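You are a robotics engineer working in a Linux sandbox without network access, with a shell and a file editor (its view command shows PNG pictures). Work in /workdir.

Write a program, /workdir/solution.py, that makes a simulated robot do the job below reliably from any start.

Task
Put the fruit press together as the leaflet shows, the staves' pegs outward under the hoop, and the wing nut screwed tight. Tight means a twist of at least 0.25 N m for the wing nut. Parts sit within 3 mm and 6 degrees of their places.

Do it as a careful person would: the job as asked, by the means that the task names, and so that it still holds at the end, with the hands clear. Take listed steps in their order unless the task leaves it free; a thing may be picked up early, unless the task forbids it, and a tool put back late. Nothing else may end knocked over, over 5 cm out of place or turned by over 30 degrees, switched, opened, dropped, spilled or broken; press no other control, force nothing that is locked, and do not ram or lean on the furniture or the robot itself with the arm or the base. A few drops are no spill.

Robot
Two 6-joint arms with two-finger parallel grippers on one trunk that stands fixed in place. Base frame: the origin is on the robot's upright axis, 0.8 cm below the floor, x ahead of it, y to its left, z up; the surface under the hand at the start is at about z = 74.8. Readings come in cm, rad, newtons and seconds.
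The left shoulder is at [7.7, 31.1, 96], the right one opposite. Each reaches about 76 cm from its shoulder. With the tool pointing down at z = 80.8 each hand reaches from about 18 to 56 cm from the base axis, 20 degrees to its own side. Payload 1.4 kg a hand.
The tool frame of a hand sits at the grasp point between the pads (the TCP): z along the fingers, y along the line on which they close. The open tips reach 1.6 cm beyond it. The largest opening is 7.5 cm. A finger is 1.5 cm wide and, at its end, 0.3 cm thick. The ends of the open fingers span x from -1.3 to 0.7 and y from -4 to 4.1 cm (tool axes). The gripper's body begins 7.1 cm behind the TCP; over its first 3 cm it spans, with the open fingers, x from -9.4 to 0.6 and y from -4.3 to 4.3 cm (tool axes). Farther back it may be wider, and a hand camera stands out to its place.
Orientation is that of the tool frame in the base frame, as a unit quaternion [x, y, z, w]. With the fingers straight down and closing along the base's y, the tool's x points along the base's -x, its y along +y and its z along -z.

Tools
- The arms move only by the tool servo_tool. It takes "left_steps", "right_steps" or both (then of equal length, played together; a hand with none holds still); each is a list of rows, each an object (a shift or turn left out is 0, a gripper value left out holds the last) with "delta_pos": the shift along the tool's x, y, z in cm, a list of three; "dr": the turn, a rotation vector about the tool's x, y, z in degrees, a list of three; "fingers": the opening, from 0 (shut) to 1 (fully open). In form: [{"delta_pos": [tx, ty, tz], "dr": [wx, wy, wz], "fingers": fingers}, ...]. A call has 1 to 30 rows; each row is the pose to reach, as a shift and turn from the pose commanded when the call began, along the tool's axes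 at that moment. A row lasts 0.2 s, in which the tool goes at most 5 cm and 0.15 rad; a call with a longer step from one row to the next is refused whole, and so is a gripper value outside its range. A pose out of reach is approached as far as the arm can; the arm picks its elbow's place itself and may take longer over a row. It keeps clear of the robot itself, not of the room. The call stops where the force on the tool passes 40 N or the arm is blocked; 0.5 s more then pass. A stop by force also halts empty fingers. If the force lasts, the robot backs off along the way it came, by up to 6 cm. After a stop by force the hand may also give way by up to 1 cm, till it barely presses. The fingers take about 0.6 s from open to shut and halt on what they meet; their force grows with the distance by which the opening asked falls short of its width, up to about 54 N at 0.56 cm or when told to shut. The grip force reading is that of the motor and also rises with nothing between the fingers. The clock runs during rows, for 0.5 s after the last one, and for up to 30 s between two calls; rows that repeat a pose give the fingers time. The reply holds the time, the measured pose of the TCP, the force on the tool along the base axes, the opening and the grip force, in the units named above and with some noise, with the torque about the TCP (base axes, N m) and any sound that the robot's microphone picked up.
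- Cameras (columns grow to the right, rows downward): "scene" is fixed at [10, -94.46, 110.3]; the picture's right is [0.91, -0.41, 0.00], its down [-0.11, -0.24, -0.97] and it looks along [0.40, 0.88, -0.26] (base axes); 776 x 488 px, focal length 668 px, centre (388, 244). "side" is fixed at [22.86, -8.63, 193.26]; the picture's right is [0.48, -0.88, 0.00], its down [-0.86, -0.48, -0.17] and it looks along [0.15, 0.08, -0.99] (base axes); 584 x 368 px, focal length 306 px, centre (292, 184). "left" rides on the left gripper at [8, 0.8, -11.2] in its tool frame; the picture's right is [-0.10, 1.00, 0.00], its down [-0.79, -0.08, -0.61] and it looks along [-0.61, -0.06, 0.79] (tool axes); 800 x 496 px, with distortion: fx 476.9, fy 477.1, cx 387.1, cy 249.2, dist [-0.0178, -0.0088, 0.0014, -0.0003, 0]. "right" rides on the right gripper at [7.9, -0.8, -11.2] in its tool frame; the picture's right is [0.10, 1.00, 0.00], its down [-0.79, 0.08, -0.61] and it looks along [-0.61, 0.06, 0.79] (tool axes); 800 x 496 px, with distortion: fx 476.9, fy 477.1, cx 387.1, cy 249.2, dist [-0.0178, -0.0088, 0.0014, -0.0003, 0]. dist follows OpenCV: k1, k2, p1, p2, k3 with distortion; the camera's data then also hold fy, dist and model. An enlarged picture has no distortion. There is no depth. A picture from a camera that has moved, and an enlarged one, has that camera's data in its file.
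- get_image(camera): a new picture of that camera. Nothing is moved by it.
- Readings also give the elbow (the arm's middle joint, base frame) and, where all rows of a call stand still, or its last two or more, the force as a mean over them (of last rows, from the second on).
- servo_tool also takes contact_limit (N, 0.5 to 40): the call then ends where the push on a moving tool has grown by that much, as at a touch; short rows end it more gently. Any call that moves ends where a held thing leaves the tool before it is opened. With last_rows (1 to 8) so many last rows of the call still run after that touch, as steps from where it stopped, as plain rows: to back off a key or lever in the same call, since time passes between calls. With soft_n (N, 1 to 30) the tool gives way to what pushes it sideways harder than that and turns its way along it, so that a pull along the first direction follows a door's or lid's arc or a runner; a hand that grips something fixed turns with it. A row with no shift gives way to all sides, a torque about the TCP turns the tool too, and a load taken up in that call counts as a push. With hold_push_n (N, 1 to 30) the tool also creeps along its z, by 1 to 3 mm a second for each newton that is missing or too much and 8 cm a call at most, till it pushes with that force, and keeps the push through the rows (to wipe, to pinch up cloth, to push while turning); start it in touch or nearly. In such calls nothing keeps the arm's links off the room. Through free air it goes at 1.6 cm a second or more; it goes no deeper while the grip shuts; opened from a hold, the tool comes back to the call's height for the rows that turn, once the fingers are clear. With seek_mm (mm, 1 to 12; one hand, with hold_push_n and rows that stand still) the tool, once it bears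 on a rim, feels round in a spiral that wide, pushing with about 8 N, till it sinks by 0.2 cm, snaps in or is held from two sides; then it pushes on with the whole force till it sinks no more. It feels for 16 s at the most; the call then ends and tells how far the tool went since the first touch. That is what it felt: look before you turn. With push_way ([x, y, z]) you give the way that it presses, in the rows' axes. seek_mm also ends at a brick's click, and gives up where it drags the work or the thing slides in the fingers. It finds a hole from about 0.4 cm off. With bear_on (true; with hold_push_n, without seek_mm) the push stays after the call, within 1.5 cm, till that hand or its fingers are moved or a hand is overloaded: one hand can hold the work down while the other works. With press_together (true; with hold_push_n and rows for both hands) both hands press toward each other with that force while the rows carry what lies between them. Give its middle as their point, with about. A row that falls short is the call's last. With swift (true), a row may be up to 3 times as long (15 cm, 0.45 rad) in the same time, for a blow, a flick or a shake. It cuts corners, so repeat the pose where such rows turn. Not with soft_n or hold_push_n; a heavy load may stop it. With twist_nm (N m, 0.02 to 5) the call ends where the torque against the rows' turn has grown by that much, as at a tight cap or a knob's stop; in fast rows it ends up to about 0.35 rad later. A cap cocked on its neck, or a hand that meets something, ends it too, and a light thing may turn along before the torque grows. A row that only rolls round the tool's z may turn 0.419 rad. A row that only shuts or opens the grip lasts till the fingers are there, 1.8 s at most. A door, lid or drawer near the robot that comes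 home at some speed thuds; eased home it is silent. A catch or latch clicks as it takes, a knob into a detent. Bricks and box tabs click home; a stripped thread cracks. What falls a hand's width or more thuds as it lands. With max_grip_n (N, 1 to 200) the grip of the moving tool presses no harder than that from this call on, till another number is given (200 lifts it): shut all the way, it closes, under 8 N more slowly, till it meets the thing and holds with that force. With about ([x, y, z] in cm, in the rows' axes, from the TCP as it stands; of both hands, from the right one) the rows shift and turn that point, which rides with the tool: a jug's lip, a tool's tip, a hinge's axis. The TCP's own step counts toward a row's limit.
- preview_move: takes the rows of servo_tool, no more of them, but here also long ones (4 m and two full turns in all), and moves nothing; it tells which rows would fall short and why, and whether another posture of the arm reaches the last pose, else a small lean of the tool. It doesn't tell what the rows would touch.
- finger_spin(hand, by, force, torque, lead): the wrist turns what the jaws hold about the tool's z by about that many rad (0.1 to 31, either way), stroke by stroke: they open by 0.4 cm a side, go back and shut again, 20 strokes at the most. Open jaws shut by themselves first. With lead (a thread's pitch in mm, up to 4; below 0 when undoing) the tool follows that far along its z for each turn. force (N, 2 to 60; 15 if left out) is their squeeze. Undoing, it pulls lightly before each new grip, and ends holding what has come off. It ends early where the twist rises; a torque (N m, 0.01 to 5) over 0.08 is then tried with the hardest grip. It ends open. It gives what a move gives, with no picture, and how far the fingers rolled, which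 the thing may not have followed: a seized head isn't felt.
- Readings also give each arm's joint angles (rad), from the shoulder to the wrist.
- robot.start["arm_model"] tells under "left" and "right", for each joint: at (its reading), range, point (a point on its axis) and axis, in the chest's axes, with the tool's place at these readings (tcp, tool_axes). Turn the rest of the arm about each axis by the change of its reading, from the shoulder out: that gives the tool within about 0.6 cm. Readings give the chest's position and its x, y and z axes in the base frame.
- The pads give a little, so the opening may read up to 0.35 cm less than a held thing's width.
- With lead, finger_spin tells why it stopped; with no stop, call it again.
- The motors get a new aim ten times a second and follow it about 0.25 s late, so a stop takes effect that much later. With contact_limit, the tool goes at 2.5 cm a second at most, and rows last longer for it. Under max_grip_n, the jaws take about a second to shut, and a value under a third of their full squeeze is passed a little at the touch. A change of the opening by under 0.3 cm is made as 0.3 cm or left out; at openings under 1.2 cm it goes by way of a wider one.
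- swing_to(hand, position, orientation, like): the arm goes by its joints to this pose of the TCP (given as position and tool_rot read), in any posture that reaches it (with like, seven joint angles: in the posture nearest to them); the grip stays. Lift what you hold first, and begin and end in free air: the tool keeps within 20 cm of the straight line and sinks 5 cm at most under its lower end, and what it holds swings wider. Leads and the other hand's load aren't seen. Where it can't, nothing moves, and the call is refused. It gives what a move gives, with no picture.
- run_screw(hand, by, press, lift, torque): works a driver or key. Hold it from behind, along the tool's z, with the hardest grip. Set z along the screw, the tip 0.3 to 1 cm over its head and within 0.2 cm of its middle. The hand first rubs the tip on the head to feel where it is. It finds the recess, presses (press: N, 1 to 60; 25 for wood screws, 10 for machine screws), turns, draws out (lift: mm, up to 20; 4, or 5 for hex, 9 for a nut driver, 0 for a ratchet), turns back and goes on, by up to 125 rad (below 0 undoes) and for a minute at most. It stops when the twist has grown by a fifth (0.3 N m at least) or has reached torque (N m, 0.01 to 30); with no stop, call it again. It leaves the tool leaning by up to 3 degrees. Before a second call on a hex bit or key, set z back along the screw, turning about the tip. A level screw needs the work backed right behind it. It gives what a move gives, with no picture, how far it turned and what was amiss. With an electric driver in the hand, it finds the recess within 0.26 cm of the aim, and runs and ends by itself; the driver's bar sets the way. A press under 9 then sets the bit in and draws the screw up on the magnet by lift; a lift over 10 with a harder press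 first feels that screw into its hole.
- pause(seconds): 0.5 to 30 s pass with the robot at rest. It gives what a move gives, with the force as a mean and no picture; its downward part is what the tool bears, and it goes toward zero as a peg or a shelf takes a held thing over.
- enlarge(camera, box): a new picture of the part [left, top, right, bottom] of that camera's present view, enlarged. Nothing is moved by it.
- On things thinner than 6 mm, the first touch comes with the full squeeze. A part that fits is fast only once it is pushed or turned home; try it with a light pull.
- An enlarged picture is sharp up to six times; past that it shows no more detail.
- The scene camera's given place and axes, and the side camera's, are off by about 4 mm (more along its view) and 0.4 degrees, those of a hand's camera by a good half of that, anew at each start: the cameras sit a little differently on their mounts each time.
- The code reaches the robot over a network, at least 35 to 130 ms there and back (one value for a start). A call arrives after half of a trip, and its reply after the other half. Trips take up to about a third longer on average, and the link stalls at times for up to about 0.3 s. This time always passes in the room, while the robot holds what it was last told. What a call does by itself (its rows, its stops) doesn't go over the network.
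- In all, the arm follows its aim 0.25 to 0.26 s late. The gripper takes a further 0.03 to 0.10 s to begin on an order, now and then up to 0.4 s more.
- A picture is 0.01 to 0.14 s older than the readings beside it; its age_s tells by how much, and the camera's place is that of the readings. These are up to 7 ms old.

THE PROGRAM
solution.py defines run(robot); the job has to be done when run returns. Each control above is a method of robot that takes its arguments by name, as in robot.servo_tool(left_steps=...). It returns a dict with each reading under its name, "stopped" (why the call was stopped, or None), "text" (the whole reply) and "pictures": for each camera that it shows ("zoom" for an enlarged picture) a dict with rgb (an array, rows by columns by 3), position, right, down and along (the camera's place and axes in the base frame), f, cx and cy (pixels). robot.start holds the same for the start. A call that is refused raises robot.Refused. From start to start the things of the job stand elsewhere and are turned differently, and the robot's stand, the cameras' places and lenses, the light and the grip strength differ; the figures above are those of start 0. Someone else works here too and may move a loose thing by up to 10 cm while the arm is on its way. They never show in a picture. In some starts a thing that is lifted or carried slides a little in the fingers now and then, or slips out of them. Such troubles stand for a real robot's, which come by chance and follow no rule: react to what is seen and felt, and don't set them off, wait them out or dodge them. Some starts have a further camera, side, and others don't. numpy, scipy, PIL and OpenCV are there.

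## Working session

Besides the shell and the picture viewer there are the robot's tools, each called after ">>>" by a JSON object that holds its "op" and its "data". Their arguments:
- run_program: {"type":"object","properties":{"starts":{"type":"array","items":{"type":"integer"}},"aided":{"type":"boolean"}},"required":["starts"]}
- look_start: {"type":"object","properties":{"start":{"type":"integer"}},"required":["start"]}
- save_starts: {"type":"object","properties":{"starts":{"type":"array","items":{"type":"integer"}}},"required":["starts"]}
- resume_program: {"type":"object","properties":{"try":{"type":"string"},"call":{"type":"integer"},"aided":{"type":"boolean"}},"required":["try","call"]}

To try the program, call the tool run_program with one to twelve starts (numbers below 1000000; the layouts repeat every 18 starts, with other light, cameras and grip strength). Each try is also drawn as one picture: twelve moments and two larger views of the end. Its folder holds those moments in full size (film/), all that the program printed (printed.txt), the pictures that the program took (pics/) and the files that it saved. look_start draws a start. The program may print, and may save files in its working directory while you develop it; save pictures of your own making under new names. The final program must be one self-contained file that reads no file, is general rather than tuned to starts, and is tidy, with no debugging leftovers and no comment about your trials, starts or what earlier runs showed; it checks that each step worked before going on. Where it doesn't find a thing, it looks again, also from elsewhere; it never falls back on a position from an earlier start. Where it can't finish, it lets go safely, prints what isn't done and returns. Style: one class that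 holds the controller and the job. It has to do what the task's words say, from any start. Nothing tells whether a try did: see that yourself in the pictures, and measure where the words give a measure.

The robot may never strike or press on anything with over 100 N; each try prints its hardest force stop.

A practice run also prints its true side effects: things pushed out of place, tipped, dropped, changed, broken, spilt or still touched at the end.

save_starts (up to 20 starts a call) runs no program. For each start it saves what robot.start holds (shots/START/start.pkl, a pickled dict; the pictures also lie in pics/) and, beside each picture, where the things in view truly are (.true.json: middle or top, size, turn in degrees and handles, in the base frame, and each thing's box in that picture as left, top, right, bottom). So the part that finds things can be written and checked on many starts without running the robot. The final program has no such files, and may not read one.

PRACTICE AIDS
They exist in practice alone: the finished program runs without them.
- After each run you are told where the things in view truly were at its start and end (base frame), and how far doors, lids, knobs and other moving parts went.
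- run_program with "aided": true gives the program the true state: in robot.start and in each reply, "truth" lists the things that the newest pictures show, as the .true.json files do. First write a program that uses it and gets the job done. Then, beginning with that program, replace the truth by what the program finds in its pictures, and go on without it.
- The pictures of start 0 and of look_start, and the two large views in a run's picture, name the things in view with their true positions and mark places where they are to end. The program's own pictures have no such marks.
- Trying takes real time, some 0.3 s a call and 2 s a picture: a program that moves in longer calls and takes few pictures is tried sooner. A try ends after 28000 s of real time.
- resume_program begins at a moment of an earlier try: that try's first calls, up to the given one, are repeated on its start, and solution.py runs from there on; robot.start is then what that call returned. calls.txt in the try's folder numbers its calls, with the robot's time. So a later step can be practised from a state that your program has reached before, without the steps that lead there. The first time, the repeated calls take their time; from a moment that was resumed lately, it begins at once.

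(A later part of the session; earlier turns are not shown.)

```bash
cd /workdir; ls src; wc -l src/*; cat src/j_hands*
```

```text
a_head.py
b_mesh.py
c_parts.py
d_vision.py
e_arm.py
f_state.py
g_motion.py
h_find.py
i_plan.py
j_hands.py
k_job.py
z_run.py
   116 src/a_head.py
    95 src/b_mesh.py
   168 src/c_parts.py
   372 src/d_vision.py
   338 src/e_arm.py
   224 src/f_state.py
   201 src/g_motion.py
   271 src/h_find.py
   110 src/i_plan.py
   342 src/j_hands.py
   347 src/k_job.py
     3 src/z_run.py
  2587 total
    # ------------------------------------------------------------ handling

    def opening(self, arm, thing, grip, gap):
        return self.openings(arm, thing, over(thing.pose), grip[None], gap,
                             self.scenery(thing, *self.arms))[0][0]

    def settle(self, arm, tool, point, tolerance, tries=5):
        """Corrects the arm until a point (tool axes) is where it would be with this tool pose."""
        for _ in range(tries):
            miss = apply(arm.pose, point) - apply(tool, point)
            self.note("   settle", miss.round(2), round(apart(arm.pose, tool)[1] / DEG, 1), level=2)  # DEV
            if length(miss * (1, 1, 0.6)) < tolerance and apart(arm.pose, tool)[1] < 0.03:
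                return True
            if not self.follow(arm, self.line(arm, tool), pace=0.5):
                break
        return False

    def watch(self, arm, thing, spread, helpers=False):
        """Looks at a part that may have moved by about so much. Tells whether it was seen."""
        about = PAD if thing is arm.load else None
        self.loosen(thing, spread, about)
        names = [self.other(arm).name, "scene"] * helpers
        views = [self.picture(arm.name)]
        views += [self.close_up(name, thing.pose[:3, 3], 24) for name in names]
        views, fits = [view for view in views if view], []
        for view in views:
            self.observe(view, thing)
            fits += [thing.fit] * bool(thing.fit)
        self.note("  watch", thing.kind.name, np.round([(f.support, f.weight) for f in fits], 2).tolist(), level=2)  # DEV
        weight = sum(fit.weight for fit in fits) + 1e-3
        support = sum(fit.support * fit.weight for fit in fits) / weight
        seen = support > 0.62 or self.refit(thing, views, 4 * np.array(spread), about, support)
        if seen and thing.kind is STAVE and thing is not arm.load:
            self.check_peg(thing, views)
        return seen

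    def refit(self, thing, views, spread, about, support):
        """Tries whether a thing that fits badly stands somewhat otherwise than thought."""
        shifts = np.diag(spread) if about is None else lever(thing.local[:3, 3] - about) * spread
        shifts = thing.slopes[:, thing.slot] @ shifts
        self.prepare(views, thing)
        best = try_around(thing.kind, thing.pose, views, shifts)
        self.note("  refit", thing.kind.name, round(support, 2), round(best.support, 2), (difference(best.pose, thing.pose) * [1, 1, 1, 57, 57, 57]).round(1), level=1)  # DEV
        if best.support > max(FOUND, support + 0.05):
            self.attach(thing, thing.parent, best.pose, 0.25 * spread)
            for view in views:
                self.observe(view, thing)
        return max(support, best.support) > FOUND

    def close_on(self, carry, **options):
        """Shuts the jaws about a part. Gives the tool's aim, or None if it didn't get there."""
        arm, thing = carry.arm, carry.thing
        thing.local, thing.fumbled = thing.local @ carry.twin, thing.fumbled + 1
        self.refresh()
        hover = self.postures(arm, drawn_back(thing.pose @ carry.grip, HOVER))
        if not self.approach(arm, hover, gap=FULL_GAP):
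            return None
        expected = thing.pose
        if not self.watch(arm, thing, SHIFT) and thing.fumbled < 3:
            thing.lost = True
            return None
        if np.dot(apart(thing.pose, expected), (1, 1.5)) > 1.7:
            return None
        tool = thing.pose @ carry.grip
        self.follow(arm, self.line(arm, drawn_back(tool, 3.2), tool), pace=0.3,
                    gap=self.opening(arm, thing, carry.grip, carry.gap))
        self.settle(arm, tool, PAD, 0.15, 3)
        self.set_gap(arm, 0, **options)
        self.note("  gripped", arm.gap, carry.gap, self.reply[arm.name + "_grasp_force"], level=2)  # DEV
        return tool

    def take(self, carry):
        """Takes hold of a part. Tells whether the hand has it."""
        arm, thing, tool = carry.arm, carry.thing, self.close_on(carry)
        if tool is None:
            return False
        if abs(arm.gap + 0.1 - carry.gap) > 0.4:
            self.set_gap(arm, carry.gap + 1.5)
            self.follow(arm, self.line(arm, drawn_back(tool, HOVER)), pace=0.4)
            self.note("MISSED", thing.kind.name, level=0)  # DEV
            thing.lost = thing.fumbled > 1 or not self.watch(arm, thing, SHIFT + DROP)
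            return False
        slip = difference(inverse(tool) @ arm.pose, np.eye(4)) * (1, 0, 1, 0, 1, 0)
        held = arm.pose @ inverse(carry.grip @ nudged(np.eye(4), slip))
        self.attach(thing, arm, held, np.zeros(6))
        self.loosen(thing, [0.15, 0.08, 0.15, 0.015, 0.03, 0.02], PAD)
        arm.load, thing.fumbled = thing, 0
        return True

    def holding(self, arm, carry):
        """Tells whether the part is still in the jaws; if not, it has to be looked for."""
        if arm.load and arm.gap < carry.gap - 0.55:
            self.note("SLIPPED", arm.load.kind.name, arm.load.pose[:3, 3].round(1), level=0)  # DEV
            self.attach(arm.load, None, arm.load.pose, np.ones(6))
            arm.load.lost, arm.load = True, None
        return arm.load is not None

    def bring(self, arm, frames, **options):
        """Moves the held part through poses."""
        return self.follow(arm, self.line(arm, *(frames @ inverse(arm.load.local))), **options)

    def release(self, carry, parent):
        """Lets go, draws back and looks how the part stands."""
        arm, thing = carry.arm, carry.thing
        self.relax(arm)
        opening = self.opening(arm, thing, inverse(thing.local), carry.gap)
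        self.attach(thing, parent, thing.pose, DROP / 2)
        arm.load = None
        self.set_gap(arm, opening)
        self.follow(arm, self.line(arm, drawn_back(arm.pose, HOVER)), pace=0.35)
        for part in self.things:
            if part.parent is parent is self.pan:
                self.loosen(part, DROP / 5)
                part.leeway = min(part.leeway + 0.07, 1.05)
        thing.lost = not self.watch(arm, thing, DROP, parent is not None)

    def fetch(self, carry):
        """Picks a part up and brings it over its site. Tells whether it is there, in the hand."""
        arm, thing = carry.arm, carry.thing
        if not self.take(carry):
            return False
        before = thing.local  # DEV
        self.follow(arm, self.line(arm, raised(arm.pose, self.lift_for(thing))), pace=0.4, rest=0)
        arrived = False
        for _ in range(4):
            if not self.holding(arm, carry):
                return False
            self.watch(arm, thing, SLIDE)
            self.note("  in hand", (difference(thing.local, before) * [1, 1, 1, 57, 57, 57]).round(2))  # DEV
            if arrived:
                break
            arrived = self.approach(arm, self.postures(arm, carry.site[0] @ inverse(thing.local)))
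        if self.pan.unseen:
            self.watch(arm, thing, SLIDE / 2, helpers=True)
        if self.pan.unseen > 1:
            self.find_lost()
        elif arrived:
            return True
        self.put_aside(arm)
        return False

    def lift_for(self, thing):
        """How far a part has to rise before it is free to travel."""
        x, y, z = (inverse(self.pan.pose) @ thing.pose)[:3, 3]
        return max(HOVER, SPINDLE_TOP + 3.5 - z) if np.hypot(x, y) < 1 else HOVER

    def in_the_way(self, thing, moves):
        """The things that a thing would come close to if it slid through these moves."""
        def close(other):
            points = moved(inverse(moves @ thing.pose)[:, None] @ other.pose, other.kind.outline)
            return distance_to(thing.kind.blocks, points).min() < (1.5 if other.kind.mass else 0.5)

        return [other for other in self.known()
                if other is not thing and other.parent is None and close(other)]

    def can_slide(self, thing, moves):
        """Tells whether a part on the table has a free way and stays well on the table."""
        inside_edge = self.table[cell_of((moves[-1] @ thing.pose)[:3, 3])[:2]]
        return inside_edge > 6 and not self.in_the_way(thing, moves[1:])

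    def finger_path(self, arm, thing, push):
        """The postures that lead the shut fingers' tip along a push, or None."""
        away = unit((thing.pose[:3, 3] - self.foot(arm)) * (1, 1, 0))
        tips = [push.tips[0] + 5 * UP - 2 * away, *push.tips, push.tips[-1] + 5 * UP - 2 * away]
        hands = [turn(heading(away) + swerve) @ turn(np.pi - slant, Y) @ raised(turn(roll), -1.5)
                 for swerve in (-0.3, 0, 0.3) for slant in np.arange(0, 1.3, 0.1)
                 for roll in circle(12)]
        paths = self.postures(arm, np.array([[pose(tip) @ hand for tip in tips] for hand in hands]))
        options, others = [], self.scenery(thing, *self.arms)
        for path in paths[slack(arm.chain, paths).min(1) > 0.04]:
            before, after = (self.clearance(arm, path, 0, [altered(thing, pose=frame)])
                             for frame in (thing.pose, push.moves[-1] @ thing.pose))
            if min(before[:2].min(), self.clearance(arm, path, 0, others).min()) > 0.4:
                height = (self.tools(arm, path[2]) @ HAND_CORNERS[2:].T)[2].min()
                options.append((before[2] + after[-3] + 0.05 * height, path))
        return max(options, key=lambda option: option[0])[1] if options else None

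    def poke(self, arm, thing, push, path):
        """Does a push along a path of postures. Tells whether the part was there for it."""
        expected = thing.pose
        if not self.approach(arm, path[0], gap=FULL_GAP):
            return False
        thing.lost = not self.watch(arm, thing, SHIFT, thing.parent is self.pan)
        if thing.lost or apart(thing.pose, expected)[0] > 0.5:
            return False
        self.set_gap(arm, 0.1)
        for part, force in ((path[1:3], 0), (path[2:-2], 1), (path[-2:], 0)):
            arm.force = force * push.force
            done = self.follow(arm, part, pace=0.2, free=False, contact_limit=22)
            self.note("  poked", (arm.pose - self.tools(arm, part[-1]))[:3, 3].round(2), self.reply[arm.name + "_contact_force"])  # DEV
            if not done or apart(arm.pose, self.tools(arm, part[-1]))[0] > 2:
                arm.force = np.zeros(3)
                self.follow(arm, self.line(arm, raised(arm.pose, HOVER)), pace=0.3, free=False)
                break
        return True

    def tow(self, thing):
        """Pinches the near end of a part that no proper grip reaches, and draws it nearer."""
        arm = self.nearer_arm(thing.pose)
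        toward = unit((self.foot(arm) - thing.pose[:3, 3]) * (1, 1, 0))
        stand_in = altered(thing, kind=altered(thing.kind, grips=end_grips(thing, toward),
                                               twins=thing.kind.twins[:1]))
        for distance, swerve in itertools.product((11, 7, 4), (0, -0.4, 0.4, -0.8, 0.8)):
            moves = sliding(distance * rot(swerve * UP) @ toward)
            carry = self.plan(stand_in, [moves[1::2] @ thing.pose], [], thing)
            if np.isfinite(carry.cost) and self.can_slide(thing, moves):
                break
        else:
            return False
        self.note("tow", thing.kind.name, round(carry.cost, 1), carry.text, level=0)  # DEV
        arm = carry.arm
        if self.close_on(altered(carry, thing=thing), max_grip_n=18) is not None:
            path = self.line(arm, raised(moves[-1] @ arm.pose, 0.1))
            self.follow(arm, path, pace=0.25, free=False)
            self.attach(thing, None, moves[-1] @ thing.pose, SHIFT)
            self.set_gap(arm, FULL_GAP, max_grip_n=200)
            self.follow(arm, self.line(arm, raised(arm.pose, HOVER)), pace=0.35)
            self.step_back(arm, thing)
        return True

    def step_back(self, arm, thing):
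        """Leaves a part that has been pushed about, so that it can be looked for."""
        self.go_to_best(arm, *self.viewpoints(arm, thing.pose[:3, 3], (33, 39)), gap=FULL_GAP)
        thing.lost = True

    def nudge(self, thing):
        """Pushes a part that no hand can grip, so that it comes to lie better."""
        arm, expected = self.nearer_arm(thing.pose), thing.pose
        away = unit((expected[:3, 3] - self.foot(arm)) * (1, 1, 0))
        pushes = [*pulls(thing, -away)]
        if not (among(thing.kind, (DISC, PLATE)) and upright(thing)):
            pushes += swivels(thing)

        def awkwardness(push):
            frame = pose(2 * away) @ push.moves[-1] @ expected
            sites = np.array([over(frame @ twin) for twin in thing.kind.twins])
            return (min(self.reach_costs(arm, sites, thing.kind.grips).min(), 9)
                    + 0.15 * abs(length(frame[:3, 3] - self.foot(arm)) - 41)
                    + 0.6 * length(push.force) + max(thing.fumbled - 3, 0) * self.chance.random())

        thing.fumbled += 1
        for push in sorted(pushes, key=awkwardness):
            path = self.finger_path(arm, thing, push) if self.can_slide(thing, push.moves) else None
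            if path is not None:
                break
        else:
            raise Stuck(f"no hand can get the {thing.kind.name} to its place")
        self.note("nudge", thing.kind.name, difference(push.moves[-1] @ expected, expected).round(1), path[2].round(2), level=0)  # DEV
        if self.poke(arm, thing, push, path):
            self.attach(thing, None, push.moves[-1] @ thing.pose, SHIFT)
            self.step_back(arm, thing)

    def put_down(self, carry):
        arm, goal = carry.arm, carry.site[-1]
        self.bring(arm, np.array([raised(goal, 0.8)]), pace=0.35, rest=0)
        self.bring(arm, np.array([raised(goal, -0.3)]), pace=0.15, free=False)
        self.release(carry, None)

    def put_aside(self, arm):
        """Puts what a hand holds on a free spot of the table, at worst as it hangs in the jaws."""
        thing = arm.load
        self.note("PUT ASIDE", thing.kind.name, level=0)  # DEV
        grips = SimpleNamespace(tools=inverse(thing.local)[None], costs=np.zeros(1))
        lowest = max(apply(thing.local, thing.kind.outline)[:, 2].max(), 2)
        obstacles = self.scenery(thing, *self.arms)
        for rests in (None, [raised(FLIPS[0] @ thing.local, lowest)]):
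            sites = np.reshape(self.free_sites(thing, rests=rests), (-1, 3, 4, 4))
            costs = self.reach_costs(arm, sites, grips)[:, 0]
            for site in sites[np.argsort(costs)[:np.isfinite(costs).sum()]]:
                room = self.openings(arm, thing, site, grips.tools, arm.gap, obstacles)[1]
                if room > 0 and self.approach(arm, self.postures(arm, site[0] @ grips.tools[0])):
                    thing.fumbled += 1
                    self.put_down(
                        SimpleNamespace(arm=arm, thing=thing, site=site, gap=arm.gap + 0.1))
                    return
        raise Stuck(f"there is no free way for the {thing.kind.name}")

    def nearest(self, thing, seat):
        """The pose of a part in a seat, the way round in which it now is."""
        frames = self.pan.pose @ seat.local @ thing.kind.twins
        return frames[apart(frames, thing.pose)[1].argmin()]

    def offset(self, thing, seat):
        """The step from a seat to a part, in the pan's axes."""
        return difference(*(inverse(self.pan.pose) @ [thing.pose, self.nearest(thing, seat)]))

    def press_home(self, arm, seat):
        """Pushes the held part down from the mouth of its seat. Tells how far it is short."""
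        for push in (0, 3, 6):
            arm.force = -push * UP
            self.bring(arm, raised(self.nearest(arm.load, seat), -0.35)[None], pace=0.2, free=False)
            self.note("  down", push, (self.offset(arm.load, seat) * [1, 1, 1, 57, 57, 57]).round(2), self.reply[arm.name + "_contact_force"])  # DEV
            short = self.offset(arm.load, seat)[2]
            if short < 0.2:
                break
        arm.force = np.zeros(3)
        return short

    def centre_hoop(self, arm):
        """Shifts the held hoop on the pegs until it lets the staves stand straight."""
        hoop, seat = arm.load, HOOP_SEATS[0]
        for _ in range(4):
            for stave in self.of_kind(STAVE):
                self.loosen(stave, [0, 0, 0, 0.02, 0.02, 0], apply(stave.local, -4.5 * UP))
            self.watch(arm, hoop, SLIDE / 2, helpers=True)
            self.note("  centre", (self.offset(hoop, seat) * [1, 1, 1, 57, 57, 57]).round(2), self.reply[arm.name + "_contact_force"])  # DEV
            shift = (self.nearest(hoop, seat) - hoop.pose)[:3, 3] * (1, 1, 0)
            if length(shift) < 0.11:
                break
            self.settle(arm, pose(1.3 * shift) @ arm.pose, PAD, 0.08, 3)

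    def insert(self, carry, seat):
        """Lowers the held part into its seat, anew where it lands on a rim. Tells if it is in."""
        arm, thing = carry.arm, carry.thing
        aim = np.zeros(3)

        def at(height):
            return self.pan.pose @ pose(aim + height * UP) @ seat.local

        site = self.site_of(seat, self.pan.pose)
        self.bring(arm, np.array([site[1], at(seat.depth + 0.6)]), pace=0.3)
        for attempt in range(10):
            if not self.holding(arm, carry):
                return False
            self.watch(arm, thing, SLIDE / 2, helpers=True)
            if attempt:
                self.bring(arm, np.array([at(seat.depth + 0.9)]), pace=0.3)
            tip = apply(thing.local, -UP * thing.kind.rests[0][2, 3])
            self.settle(arm, at(seat.depth + 0.4) @ inverse(thing.local), tip, 0.08, 4)
            hover = self.offset(thing, seat)  # DEV
            self.bring(arm, np.array([at(seat.depth - 0.9)]), pace=0.12, free=False)
            miss = self.offset(thing, seat)[:3]
            self.note("  try", attempt, "aim", aim[:2].round(2), "hover", hover[:3].round(2), "->", (self.offset(thing, seat) * [1, 1, 1, 57, 57, 57]).round(2), self.reply[arm.name + "_contact_force"])  # DEV
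            if miss[2] < seat.depth - 0.4 and self.press_home(arm, seat) < seat.drop:
                if seat.kind is HOOP:
                    self.centre_hoop(arm)
                return True
            aim = (0.4 * (aim - miss) + 0.015 * attempt * self.chance.normal(size=3)) * (1, 1, 0)
        self.bring(arm, site[1::-1], pace=0.3)
        if self.holding(arm, carry):
            self.put_aside(arm)
        return False
```

```bash
cd /workdir; cat src/k_job*; cat exp/x7.py
```

```text
    # ------------------------------------------------------------ the steps

    def sits(self, thing, seat, lenience=1):
        """Tells whether a part is in a seat; one just put there is judged strictly."""
        step = self.offset(thing, seat) / thing.leeway / lenience
        return not thing.lost and length(step[:3]) < 0.3 and length(step[3:]) < 6 * DEG

    def unseated(self, seats, lenience=1):
        return [part for part in self.of_kind(seats[0].kind)
                if not any(self.sits(part, seat, lenience) for seat in seats)]

    def in_pan(self, thing):
        return length((thing.pose - self.pan.pose)[:2, 3]) < 10 and thing.pose[2, 3] > FLOOR

    def site_of(self, seat, pan):
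        lowest = seat.local[2, 3] - seat.kind.rests[0][2, 3]
        height = seat.depth if any(seat.entry) else SPINDLE_TOP - lowest + 0.4
        site = over(pan @ seat.local, seat.entry, height + 1.2)
        if seat.kind is NUT:
            site[0] = site[0] @ turn(-FIRST_STROKE)
        return site

    def deliver(self, parts, goals):
        """Does the next carry of one of some parts. Gives it, if the part now hangs over a goal."""
        if self.find_lost():
            return None
        carry = self.best_carry(parts, goals)
        if not carry:
            self.free_up(parts[self.chance.integers(len(parts))], goals)
        elif self.fetch(carry):
            if carry.goal is not None:
                return carry
            self.put_down(carry)
        return None

    def clear_away(self, thing, frames):
        """Does the next carry that gets a part well away from some places."""
        zones = [SimpleNamespace(pose=frame, kind=altered(PAN, blocks=[column(15, both(20))]))
                 for frame in frames]
        carry = self.deliver([thing], self.free_sites(thing, zones) or self.free_sites(thing))
        if carry:
            self.put_down(carry)

    def stand_up(self, thing):
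        """Sets a fallen part down aslant, so that it tips upright. Tells whether a hand can."""
        if upright(thing) or not thing.kind.leanings:
            return False
        carry = self.best_carry([thing], self.free_sites(thing, rests=thing.kind.leanings))
        if carry and self.fetch(carry):
            self.put_down(carry)
            thing.lost = True
        return bool(carry)

    def free_up(self, thing, goals):
        """For a part that can't be taken as it stands: clears a neighbour away, or moves it."""
        if thing.kind is PLATE and self.hemmed_in(self.pan.pose):
            self.draw_pan_near()
            return
        if self.stand_up(thing):
            return
        for other in self.known():
            near = apart(other.pose, np.array([thing.pose, self.pan.pose]))[0].min() < 25
            if near and other is not thing and other.kind.mass and other.parent is None:
                other.lost = True
                helps = self.best_carry([thing], goals)
                other.lost = False
                if helps and self.best_carry([other], self.free_sites(other)):
                    self.clear_away(other, [thing.pose, self.pan.pose])
                    return
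        far = length(thing.pose[:3, 3] - self.foot(self.nearer_arm(thing.pose))) > 46
        if not (far and self.tow(thing)):
            self.nudge(thing)

    def mend_hoop(self):
        """Rights a hoop that is on the staves, but off centre or above the pegs. Tells if so."""
        hoop, seat = self.of_kind(HOOP)[0], HOOP_SEATS[0]
        *aside, height = self.offset(hoop, seat)[:3]
        if length(aside) > 1.2 or not -0.5 < height < 2.1 or hoop.mended > 8:
            return False
        if self.unseated(STAVE_SEATS, 3):
            return False
        if length(aside) > 0.17 + 0.01 * hoop.mended:
            carry = self.plan(hoop, [over(self.nearest(hoop, seat))], [])
            if np.isfinite(carry.cost) and self.take(carry):
                self.centre_hoop(carry.arm)
                self.release(carry, self.pan)
        elif height > 0.1 + 0.02 * hoop.mended or not self.sits(hoop, seat):
            self.press_down(hoop)
        else:
            return False
        self.note("mended hoop", np.round([*aside, height], 2), (self.offset(hoop, seat) * [1, 1, 1, 57, 57, 57]).round(2), level=0)  # DEV
        hoop.mended += 1
        return True

    def press_down(self, hoop):
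        """Presses on the hoop's higher lug with a fingertip."""
        push = pressing(hoop)
        for arm in sorted(self.arms, key=lambda arm: length(push.tips[0] - self.foot(arm))):
            path = self.finger_path(arm, hoop, push)
            if path is not None and self.poke(arm, hoop, push, path):
                self.set_gap(arm, FULL_GAP)
                hoop.lost = not self.watch(arm, hoop, DROP, helpers=True)
                return

    def install(self, seats):
        """Does the next carry that gets the parts of a kind into their seats."""
        parts, loose = self.of_kind(seats[0].kind), self.unseated(seats)
        free = [seat for seat in seats if not any(self.sits(part, seat) for part in parts)]
        carry = self.deliver([*filter(self.in_pan, loose)] or loose,
                             [self.site_of(seat, self.pan.pose) for seat in free])
        if carry and self.insert(carry, free[carry.goal]):
            self.release(carry, self.pan)
            carry.thing.mended = 0
            self.note("  LEFT", carry.thing.kind.name, (self.offset(carry.thing, free[carry.goal]) * [1, 1, 1, 57, 57, 57]).round(2))  # DEV

    def build_up(self):
        """Does the leaflet's steps in order. If one comes undone, the later parts go out again."""
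        tries = np.zeros(len(LEAFLET_STEPS))
        while True:
            self.find_lost()
            if self.mend_hoop():
                continue
            step = next((k for k, seats in enumerate(LEAFLET_STEPS) if self.unseated(seats)), None)
            if step is None:
                return
            kinds = [seats[0].kind for seats in LEAFLET_STEPS[step:]]
            if not tries[step]: self.keep("before " + kinds[0].name)  # DEV
            tries[step] += 1
            if tries[step] > 15 + 5 * len(self.of_kind(kinds[0])):
                raise Stuck(f"a {kinds[0].name} won't go into its place")
            later = [part for kind in kinds[1:] for part in self.of_kind(kind) if self.in_pan(part)]
            if later:
                self.note("UNDO", later[-1].kind.name, "for", kinds[0].name, level=0)  # DEV
                self.clear_away(later[-1], [self.pan.pose])
            else:
                self.install(LEAFLET_STEPS[step])

    # ------------------------------------------------------------ the pan

    def seat_costs(self, seat, pans, earlier):
        """For some poses of the pan, how awkward it is to fill a seat after the earlier ones."""
        kind, grips, site = seat.kind, seat.kind.grips, self.site_of(seat, np.eye(4))
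        near = pose(self.foot(self.arms[0]) + 27 * X)
        obstacles = [altered(other, pose=near @ other.local) for other in earlier]
        obstacles.append(altered(self.pan, pose=near))
        homes, best = [self.nearer_arm(part.pose) for part in self.of_kind(kind)], 25
        for twin in kind.twins:
            steep = ((site[-1] @ twin @ grips.tools)[:, 2, 2] < -0.8) & (grips.costs < 1)
            crowd = self.crowding(self.arms[0], seat, near @ site @ twin, steep, obstacles)
            usable = altered(grips, costs=np.where(steep, crowd, np.inf))
            for arm in self.arms:
                detour = CARRY_COST * np.mean([home is not arm for home in homes])
                costs = self.reach_costs(arm, pans[:, None] @ site @ twin, usable)
                best = np.minimum(best, costs.min(1) + detour)
        return best

    def hemmed_in(self, pan):
        """Tells whether the spindle and the trunk keep both hands from a half plate's seat."""
        def has_way(arm, seat):
            site, obstacles = self.site_of(seat, pan), [altered(self.pan, pose=pan), self.trunk]
            handy = self.reach_costs(arm, site[None], PLATE.grips)[0] < 5
            return np.isfinite(self.crowding(arm, seat, site, handy, obstacles)[handy]).any()

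        return not all(any(has_way(arm, seat) for arm in self.arms) for seat in LEAFLET_STEPS[0])

    def best_shift(self):
        """By how much the pan should slide so that the arms reach all its seats well."""
        steps = np.arange(-16, 17, 2)
        shifts = np.array([(x, y, 0) for x in steps[steps < 5] for y in steps], float)
        on_table = self.table[cell_of(self.pan.pose[:3, 3] + shifts)[:2]] > 11
        shifts = shifts[on_table | ~shifts.any(1)]
        pans = np.array([pose(shift + 0.5 * X) @ self.pan.pose for shift in shifts])
        costs, earlier = 6 * shifts.any(1) + 0.5 * length(shifts), []
        hands = [raised(seat.local, HOVER) @ FLIPS[0] @ pose(-PAD) for seat in NUT_SEATS]
        hands = pans[:, None] @ hands
        turns = [(slack(arm.chain, self.postures(arm, hands)) > 0.05).sum(1) for arm in self.arms]
        costs += 10 * np.maximum(7 - np.max(turns, 0), 0)
        for seats in LEAFLET_STEPS[:-1]:
            costs += sum(self.seat_costs(seat, pans, earlier) for seat in seats)
            earlier = earlier + seats
        for k, shift in enumerate(shifts):
            if shift.any():
                costs[k] += sum(CARRY_COST if thing.kind.mass else np.inf
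                                for thing in self.in_the_way(self.pan, sliding(shift)))
        for k in np.argsort(costs)[:25]:
            costs[k] += 25 * any(self.hemmed_in(pose(shifts[k] - nearer * X) @ self.pan.pose)
                                 for nearer in (0, 0.4 + shifts[k].any()))
        self.note("pan", self.pan.pose[:2, 3].round(), "shift", shifts[costs.argmin()], costs.min().round(), costs[~shifts.any(1)].round(), level=0)  # DEV
        return shifts[costs.argmin()]

    def drag(self, carry, place):
        """Slides the pan, held by its spindle, to a place; the hand bears some of its weight."""
        arm, pan, pull = carry.arm, self.pan, 9
        first = arm.pose
        goal = first[:3, 3] + (place - pan.pose[:3, 3]) * (1, 1, 0)
        for _ in range(20):
            way = (goal - arm.pose[:3, 3]) * (1, 1, 0)
            if length(way) < 0.8:
                break
            aim = goal - unit(way) * max(length(way) - 2, 0)
            arm.force = pull * unit(way) + 7 * UP
            if not self.follow(arm, self.line(arm, pose(aim, first[:3, :3])), pace=0.4, free=False):
                break
            self.note("  drag", round(pull, 1), (arm.pose[:3, 3] - aim).round(1), round(apart(arm.pose, first)[1] / DEG), self.reply[arm.name + "_contact_force"], arm.gap)  # DEV
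            pull = np.clip(pull + 1.5 * (aim - arm.pose[:3, 3]) @ unit(way), 0, 28)
        arm.force = np.zeros(3)
        self.relax(arm)
        self.attach(pan, None, pose(pan.pose[:3, 3] * (1, 1, 0)) @ turn(heading(pan.pose[:, 0])),
                    [0.6, 0.6, 0.03, 0.002, 0.002, 0.1])
        arm.load = None
        self.set_gap(arm, 4)
        self.follow(arm, self.line(arm, raised(arm.pose, HOVER)), pace=0.4)
        views = []
        for view in self.circle_round(arm, apply(pan.pose, UP * 4), 3):
            self.find_pan(view)
            views.append(view)
        self.check_spout(views)
        self.review(views)

    def draw_pan_near(self):
        """Where the pan is too far off for the work, clears a way and draws it nearer."""
        pan, shift = self.pan, None
        for _ in range(25):
            if self.find_lost() or shift is None:
                shift = self.best_shift()
            if not shift.any():
                return
            way = np.array([pose(part * shift) @ pan.pose for part in (1 / 3, 2 / 3, 1)])
            blocking = [thing for thing in self.in_the_way(pan, sliding(shift)) if thing.kind.mass]
            carry = self.plan(pan, [way], [])
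            if not blocking and np.isinf(carry.cost):
                blocking = sorted(self.things[3:], key=lambda thing: apart(thing.pose, way[-1])[0])
            if blocking:
                self.clear_away(blocking[0], way)
            elif self.take(carry):
                self.note("drag", carry.text, level=0)  # DEV
                self.drag(carry, pan.pose[:3, 3] + shift + 0.5 * unit(shift))
                shift = None
        raise Stuck("the pan can't be drawn within reach")

    # ------------------------------------------------------------ the wing nut

    def on_spindle(self, nut, angles=(0,), rise=0.0):
        """The nut's poses set straight on the spindle, screwed on by angles and then raised."""
        local = inverse(self.pan.pose) @ nut.pose
        return np.array([self.pan.pose @ turn(heading(local[:, 0]) - angle)
                         @ pose(UP * (local[2, 3] - PITCH * angle / (2 * np.pi) + rise))
                         for angle in angles])

    def stroke(self, arm, angle, pace):
        """Screws the held nut on, with a light push. Tells whether it ran freely."""
        frames = self.on_spindle(arm.load, np.linspace(0, angle, 14)[1:], -0.2)
        done = self.bring(arm, frames, pace=pace, free=False, twist_nm=0.38)
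        self.note("  stroke", round(angle, 2), (difference(inverse(self.pan.pose) @ arm.load.pose, np.eye(4)) * [1, 1, 1, 57, 57, 57]).round(2), "J6 %.2f" % arm.joints[5], self.reply[arm.name + "_contact_force"], self.reply[arm.name + "_moment"], arm.gap)  # DEV
        return done and self.reply[arm.name + "_moment"][2] < 0.3

    def next_stroke(self, nut):
        """The grip from above with which the nut can be turned farthest."""
        angles, options = np.linspace(0, 3.5, 36), []
        from_above = np.flatnonzero(NUT.grips.tools[:, 2, 2] < -0.99)
        for arm, k in itertools.product(self.arms, from_above):
            grip = NUT.grips.tools[k]
            tools = np.array([self.on_spindle(nut, angles, rise) for rise in (0, HOVER)]) @ grip
            free = slack(arm.chain, self.postures(arm, tools)).min(0) > 0.04
            angle = min(angles[1] * np.cumprod(free).sum() - 0.3, np.pi)
            options.append(SimpleNamespace(
                arm=arm, thing=nut, twin=np.eye(4), grip=grip, gap=NUT.grips.gaps[k], angle=angle,
                cost=3 * NUT.grips.costs[k] + 0.02 * apart(arm.pose, nut.pose)[0] - angle))
        return min(options, key=lambda option: option.cost)

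    def tighten(self, arm):
        """Twists the held nut on in small steps. Tells whether it has taken the full twist."""
        axis, first = pose(arm.load.local[:3, 3]), arm.pose
        for _ in range(25):
            tool = forward(arm.chain, arm.command) @ axis @ turn(0.02) @ inverse(axis)
            command = backward(arm.chain, tool)
            at_end = apart(arm.pose, first)[1] > 0.2 or slack(arm.chain, command[None]) < 0.01
            if at_end or not self.play(arm, np.tile(command, (3, 1))):
                break
            self.note("  tighten", arm.joints[5].round(3), (arm.command - arm.joints)[5].round(3), self.reply[arm.name + "_contact_force"], self.reply[arm.name + "_moment"], arm.gap)  # DEV
            if self.reply[arm.name + "_moment"][2] > NUT_TWIST:
                return True
        return False

    def screw_nut(self):
        """Sets the nut on the spindle, runs it down by half turns and tightens it."""
        nut, pan, twists, tight = self.of_kind(NUT)[0], self.pan, 0, False
        for _ in range(60):
            self.find_lost()
            x, y, height = (inverse(pan.pose) @ nut.pose)[:3, 3]
            self.note("nut", (difference(inverse(pan.pose) @ nut.pose, np.eye(4)) * [1, 1, 1, 57, 57, 57]).round(2), tight, level=int(not tight))  # DEV
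            if tight and np.hypot(x, y) < 0.5 and height < NUT_HOME + 0.2:
                return
            twists, tight = twists + tight, False
            if twists > 3:
                break
            if np.hypot(x, y) > 0.5 or height > NUT_SEATS[0].local[2, 3] + 0.4:
                carry = self.deliver([nut], [self.site_of(seat, pan.pose) for seat in NUT_SEATS])
                if not carry or not self.insert(carry, NUT_SEATS[carry.goal]):
                    continue
                self.stroke(carry.arm, FIRST_STROKE, 0.5)
            else:
                carry = self.next_stroke(nut)
                if not self.take(carry):
                    nut.lost = False
                    continue
                if not self.stroke(carry.arm, carry.angle, 1 if height > NUT_HOME + 0.2 else 0.35):
                    tight = self.tighten(carry.arm)
            self.loosen(pan, SHIFT / 5)
            self.release(carry, pan)
        raise Stuck("the wing nut isn't screwed home")

    # ------------------------------------------------------------ the whole job

    def let_go(self):
        """Puts down what the hands hold and takes them out of the way."""
        for arm in sorted(self.arms, key=lambda arm: not arm.load):
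            try:
                if arm.load:
                    self.put_aside(arm)
                self.park(arm)
            except (Stuck, self.robot.Refused) as trouble:
                print(f"The {arm.name} hand isn't clear: {trouble}")

    def work(self):
        """Does the job. Where it gets stuck, it looks afresh for the parts and goes on."""
        stages = [self.survey, self.draw_pan_near, self.build_up, self.screw_nut]
        for _ in range(3):
            try:
                while stages:
                    stages[0]()
                    self.keep("after " + stages[0].__name__)  # DEV
                    del stages[0]
            except (Stuck, self.robot.Refused) as trouble:
                self.keep("stuck")  # DEV
                print(f"Held up: {trouble}.")
            self.let_go()
            undone = [parts for parts in map(self.unseated, LEAFLET_STEPS) if parts]
            if not stages or any(arm.load for arm in self.arms):
                break
            for part in (undone + [self.of_kind(NUT)])[0]:
                part.lost = True
        names = [parts[0].kind.name for parts in undone] + [NUT.name] * bool(stages)
        print(f"Not done: {', '.join(names)}." if names else "The press is put together and tight.")
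        self.keep("end")  # DEV

from dev import *
import re
L=[];E=[]
for f in sorted(glob.glob('runs/04[3-9]*/log.txt')+glob.glob('runs/054*/log.txt')):
    folder=f.split('/')[1]; txt=open(f).read()
    left=[np.array(m.split(),float) for m in re.findall(r'LEFT beech block \[(.*?)\]',txt)]; L+=left
    m=re.search(r'CHECKPOINT end (\d+)',txt)
    if not m or not left: continue
    P=state(folder,m.group(1))
    o=[min((P.offset(b,s) for s in LEAFLET_STEPS[1]),key=lambda o:length(o[:3]))[:3] for b in P.of_kind(BLOCK)]; E+=o
    print(folder,[round(length(l[:3]),2) for l in left],np.round(o,2).tolist(),[b.lost for b in P.of_kind(BLOCK)])
L=np.array(L); print(L.mean(0),L.std(0))
```

```bash
cd /workdir; cat src/g_motion.py; grep -n "SEATS\|def seat\|LEAFLET_STEPS" src/*.py | head -40
```

```text
    # ------------------------------------------------------------ moving

    def postures(self, arm, tools):
        """The joint readings at which the tool truly has these poses."""
        joints = backward(arm.chain, inverse(arm.base.pose) @ tools)
        return joints - self.bend(arm, joints - arm.offsets.local)

    def tools(self, arm, joints):
        return arm.base.pose @ forward(arm.chain, joints + self.bend(arm, joints))

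    def bodies(self, arm, joints):
        """An arm's hand and links as they stand in a posture."""
        moves = arm.base.pose @ link_moves(arm.chain, joints + self.bend(arm, joints))
        links = [altered(link, pose=moves[link.link] @ link.local) for link in arm.links]
        return [altered(arm, pose=moves[5] @ arm.chain.tool), *links]

    def clearance(self, arm, joints, gap, obstacles, carried=None):
        """For each posture, the room around the arm and what it carries (points in tool axes)."""
        middles, radii = arm_balls(arm.chain, joints + self.bend(arm, joints), gap, carried)
        middles = apply(arm.base.pose, middles)
        distances = np.minimum(middles - self.space[0], self.space[1] - middles).min(-1)
        low, high = middles.min((0, 1)), middles.max((0, 1))
        for thing in obstacles:
            origin, reach = thing.pose[:3, 3], thing.kind.size + 4
            if length(np.clip(origin, low, high) - origin) < reach + 4:
                near = length(middles - origin) < reach + radii
                if near.any():
                    distances[near] = np.minimum(distances[near], distance_to(
                        thing.kind.blocks, apply(inverse(thing.pose), middles[near])))
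        return (distances - radii).min(1)

    def room(self, arm, joints):
        """The clearance of an arm as it now is, with its load, at these postures."""
        carried = apply(arm.load.local, arm.load.kind.outline) if arm.load else None
        return self.clearance(arm, joints, arm.gap, self.scenery(arm, arm.load), carried)

    def play(self, arm, commands, gap=None, **options):
        """Sends joint commands as rows. Tells whether the arm did them all."""
        for first in range(0, len(commands), 20):
            chunk = commands[first:first + 20]
            steps = inverse(forward(arm.chain, arm.command)) @ forward(arm.chain, chunk)
            rows = [{"delta_pos": step[:3, 3].tolist(), "dr": (rotvec(step[:3, :3]) / DEG).tolist()}
                    for step in steps]
            if gap is not None:
                rows[0]["fingers"] = float(np.clip(gap / FULL_GAP, 0, 1))
            self.read(self.robot.servo_tool(**{arm.name + "_steps": rows}, **options))
            arm.command = chunk[-1]
            self.trace(arm, chunk)  # DEV
            if self.reply["stopped"] or "out of reach" in self.reply["text"]:
                self.note("STOPPED", self.reply["stopped"], [l for l in self.reply["text"].splitlines() if "reach" in l], arm.joints.round(2), level=0)  # DEV
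                for each in self.arms:
                    each.command, each.in_step = each.joints, False
                return False
        return True

    def sag(self, arm, joints):
        """What the command has to add so that the arm bears its load and exerts its force."""
        torques = np.zeros_like(joints) + 0.01 * arm.force @ jacobian(arm.chain, arm.joints)[:3]
        if arm.load:
            weight = 5, arm.load.kind.mass, apply(arm.chain.tool, arm.load.local[:3, 3])
            torques -= weight_torques(arm.chain, joints, [weight])
        return torques / STIFFNESS

    def follow(self, arm, path, pace=1.0, rest=2, free=True, **options):
        """Goes through postures, with each joint's command ahead by its friction.

        The friction is learnt from where moves through free air end.
        """
        path = np.vstack([arm.joints, path])
        fine = along(path, np.linspace(0, len(path) - 1, 24 * len(path)))
        sag = self.sag(arm, fine)
        leads = [np.clip(arm.command - arm.joints - sag[0], *arm.friction)]
        for step in np.diff(fine, axis=0):
            leads.append(np.clip(leads[-1] + 15 * step, *arm.friction))
        commands = np.vstack([arm.command, fine + sag + leads])
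        commands = np.clip(commands, *(arm.chain.limits + (0.005, -0.005)).T)
        done = self.play(arm, paced(arm.chain, commands, pace, rest), **options)
        if done and free and rest:
            short = np.clip(fine[-1] - arm.joints, -0.01, 0.01)
            arm.friction += 0.2 * (leads[-1] == arm.friction) * short
            arm.in_step &= np.abs(fine[-1] - arm.joints).max() < 0.04
        self.note("   follow", arm.name, ((arm.joints - fine[-1]) * 1000).round(0), (leads[-1] * 1000).round(0), (arm.pose - self.tools(arm, fine[-1]))[:3, 3].round(2), level=3)  # DEV
        return done

    def line(self, arm, *tools):
        """The postures along straight lines from where the tool is through these poses."""
        return self.postures(arm, straight([arm.pose, *tools]))

    def get_in_step(self, arm):
        """After a stop the commanded pose isn't known; a swing in free air sets it anew."""
        if not arm.in_step:
            joints = arm.joints + self.sag(arm, arm.joints)
            self.note('swing', arm.name)  # DEV
            target = self.chest @ forward(arm.chain, joints)
            try:
                self.read(self.robot.swing_to(
                    hand=arm.name, position=target[:3, 3].tolist(),
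                    orientation=Rotation.from_matrix(target[:3, :3]).as_quat().tolist(),
                    like=self.reply[arm.name + "_joint angles"]))
            except self.robot.Refused as error:
                self.note("swing refused", error)  # DEV
                return
            arm.command, arm.in_step = joints, not self.reply["stopped"]

    def route(self, arm, goal):
        """A short path to a posture that keeps well clear of everything, or None."""
        ends = np.array([arm.joints, goal])
        low, high = (arm.chain.limits + (0.05, -0.05)).T
        low = np.maximum(low, (-9, -9, 0.6, -9, 0, -9))
        rooms, places = self.room(arm, ends), forward(arm.chain, ends)
        lifts = [backward(arm.chain, np.array([raised(place, h) for h in (0, 4, 8, 13, 20)]))
                 for place in places]
        vias = np.array(list(itertools.product(*lifts)))
        stations = np.concatenate([np.linspace(k, k + 1, n, endpoint=False)
                                   for k, n in enumerate((7, 16, 7))])
        for noise in (None, 0, 0.25, 0.2, 0.12, 0.3, 0.12, 0.06):
            if noise:
                vias = noise * self.chance.normal(size=(30, 2, 6)) * self.chance.random((30, 2, 1))
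                vias += best[1:3]
                vias[0] = best[1:3]
            paths = np.array([[ends[0], *np.clip(pair, low, high), goal]
                              for pair in (vias[:1] if noise is None else vias)])
            joints = np.array([along(path, stations) for path in paths])
            room = self.room(arm, joints.reshape(-1, 6)).reshape(len(paths), -1)
            tools = forward(arm.chain, joints)
            distance, angle = apart(tools[:, :, None], places)
            wanted = np.minimum((0.8 * rooms + 0.15 * (distance + 10 * angle)).min(2), 3)
            lack = np.maximum(wanted - room, -12 * slack(arm.chain, joints)).max(1, initial=0)
            choice = np.argmin(row_counts(tools).sum(1) + 15 * lack + 30 * lack ** 2)
            best = paths[choice]
            if lack[choice] < (0.01 if noise is None else 0.3):
                break
        self.note("   route", noise, lack[choice].round(2), room[choice].min().round(2), rooms.round(1), level=3)  # DEV
        needed = min(rooms[0], max(rooms[1], -0.5), 1.1) - 0.3
        return best[1:] if room[choice].min() > needed else None

    def travel(self, arm, goal, **options):
        self.get_in_step(arm)
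        path = self.route(arm, goal)
        return path is not None and self.follow(arm, path, **options)

    def approach(self, arm, goal, **options):
        """Travels to a posture, after the other arm has got out of the way."""
        self.park(self.other(arm), self.bodies(arm, goal))
        return self.travel(arm, goal, **options)

    def set_gap(self, arm, gap, rows=3, **options):
        return self.play(arm, np.tile(arm.command, (rows, 1)), gap, **options)

    def relax(self, arm):
        """Takes the strain off an arm, so that it doesn't spring when it lets go."""
        self.play(arm, paced(arm.chain, np.array([arm.command, arm.joints]), 0.5, 0))

    def foot(self, arm):
        """The point at the table's level about which an arm swings."""
        return apply(arm.base.pose, arm.chain.points[0]) * (1, 1, 0)

    def nearer_arm(self, frame):
        return min(self.arms, key=lambda arm: length(frame[:3, 3] - self.foot(arm)))

    def other(self, arm):
        return self.arms[arm is self.arms[0]]

    def viewpoints(self, arm, point, distances, slants=(0.2, 0.45, 0.7, 0.95)):
        """Postures in which the hand's camera sees a point past the fingers, and their costs."""
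        tools = np.array([pose(point) @ turn(azimuth) @ turn(np.pi - slant, X) @ pose(-UP * far)
                          for azimuth in circle(16) for slant in slants for far in distances])
        tools = (tools[:, None] @ np.array([turn(roll) for roll in circle(16)])
                 @ turn(-0.27, X) @ inverse(arm.camera.local)).reshape(-1, 4, 4)
        joints = self.postures(arm, tools)
        good = (slack(arm.chain, joints) > 0.08) & (tools[:, 2, 3] > 19) & (tools[:, 0, 3] > 24)
        good &= (joints[:, 1] > -0.9) & (joints[:, 2] < 2.5) & (tools[:, 1, 3] * -arm.side < 58)
        return joints[good], 3 * (1 + tools[good, 2, 2]) + 0.04 * length(tools[good, :3, 3] - point)

    def go_to_best(self, arm, joints, costs, **options):
        """Travels to the cheapest of some postures that has room."""
        joints = joints[np.argsort(costs)[:120]]
        return len(joints) and any(self.travel(arm, goal, **options)
                                   for goal in joints[self.room(arm, joints) > 3][:3])

    def park(self, arm, keep_off=()):
        """Takes an arm aside and up, with its camera on the pan unless it must go farther out."""
        home = pose((30, -44 * arm.side, 34)) @ turn(2.4, Y)
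        joints, _ = self.viewpoints(arm, apply(self.pan.pose, 8 * UP), (45, 53, 61, 69),
                                    (0.5, 0.75, 0.95, 1.1))
        costs = np.r_[apart(self.tools(arm, joints), home)[0] + 4 * np.abs(joints[:, 5]), 45]
        joints = np.vstack([joints, self.postures(arm, home)])
        joints, costs = np.vstack([joints, joints - 0.5 * np.eye(6)[0]]), np.r_[costs, costs + 30]
        costs += 15 * np.maximum(6.5 - self.clearance(arm, joints, arm.gap, keep_off), 0)
        if length(joints[costs < costs.min() + 5] - arm.joints).min() > 0.1:
            self.go_to_best(arm, joints, costs, rest=0)

    def look(self, arm, point, earlier=(), distance=33):
        """A view of a point by a hand's camera, from another posture than the earlier ones."""
        joints, costs = self.viewpoints(arm, point, (distance, distance + 6, distance + 12))
        costs += 0.6 * length(joints - arm.joints)
        for posture in earlier:
            costs += 3 * np.exp(-length(joints - posture) ** 2)
        self.go_to_best(arm, joints, costs, gap=None if arm.load else FULL_GAP)
        return self.picture(arm.name)

src/e_arm.py:211:def seats_for(kind, frames, depth, entry=(0, 0, 0), drop=0.55):
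src/e_arm.py:221:STAVE_SEATS = seats_for(STAVE, round_spindle(8, (0, -5.84, 8)), 1.4, (0, -2.5, 1))
src/e_arm.py:222:HOOP_SEATS = seats_for(HOOP, [pose(10.88 * UP)], 2.9, drop=1.9)
src/e_arm.py:223:LEAFLET_STEPS = [
src/e_arm.py:227:    STAVE_SEATS,
src/e_arm.py:228:    HOOP_SEATS,
src/e_arm.py:230:NUT_SEATS = seats_for(NUT, round_spindle(12, 15.75 * UP), 0.75, drop=0.3)
src/j_hands.py:301:        hoop, seat = arm.load, HOOP_SEATS[0]
src/k_job.py:77:        hoop, seat = self.of_kind(HOOP)[0], HOOP_SEATS[0]
src/k_job.py:81:        if self.unseated(STAVE_SEATS, 3):
src/k_job.py:119:        tries = np.zeros(len(LEAFLET_STEPS))
src/k_job.py:124:            step = next((k for k, seats in enumerate(LEAFLET_STEPS) if self.unseated(seats)), None)
src/k_job.py:127:            kinds = [seats[0].kind for seats in LEAFLET_STEPS[step:]]
src/k_job.py:137:                self.install(LEAFLET_STEPS[step])
src/k_job.py:141:    def seat_costs(self, seat, pans, earlier):
src/k_job.py:165:        return not all(any(has_way(arm, seat) for arm in self.arms) for seat in LEAFLET_STEPS[0])
src/k_job.py:175:        hands = [raised(seat.local, HOVER) @ FLIPS[0] @ pose(-PAD) for seat in NUT_SEATS]
src/k_job.py:179:        for seats in LEAFLET_STEPS[:-1]:
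src/k_job.py:298:            if np.hypot(x, y) > 0.5 or height > NUT_SEATS[0].local[2, 3] + 0.4:
src/k_job.py:299:                carry = self.deliver([nut], [self.site_of(seat, pan.pose) for seat in NUT_SEATS])
src/k_job.py:300:                if not carry or not self.insert(carry, NUT_SEATS[carry.goal]):
src/k_job.py:339:            undone = [parts for parts in map(self.unseated, LEAFLET_STEPS) if parts]
```

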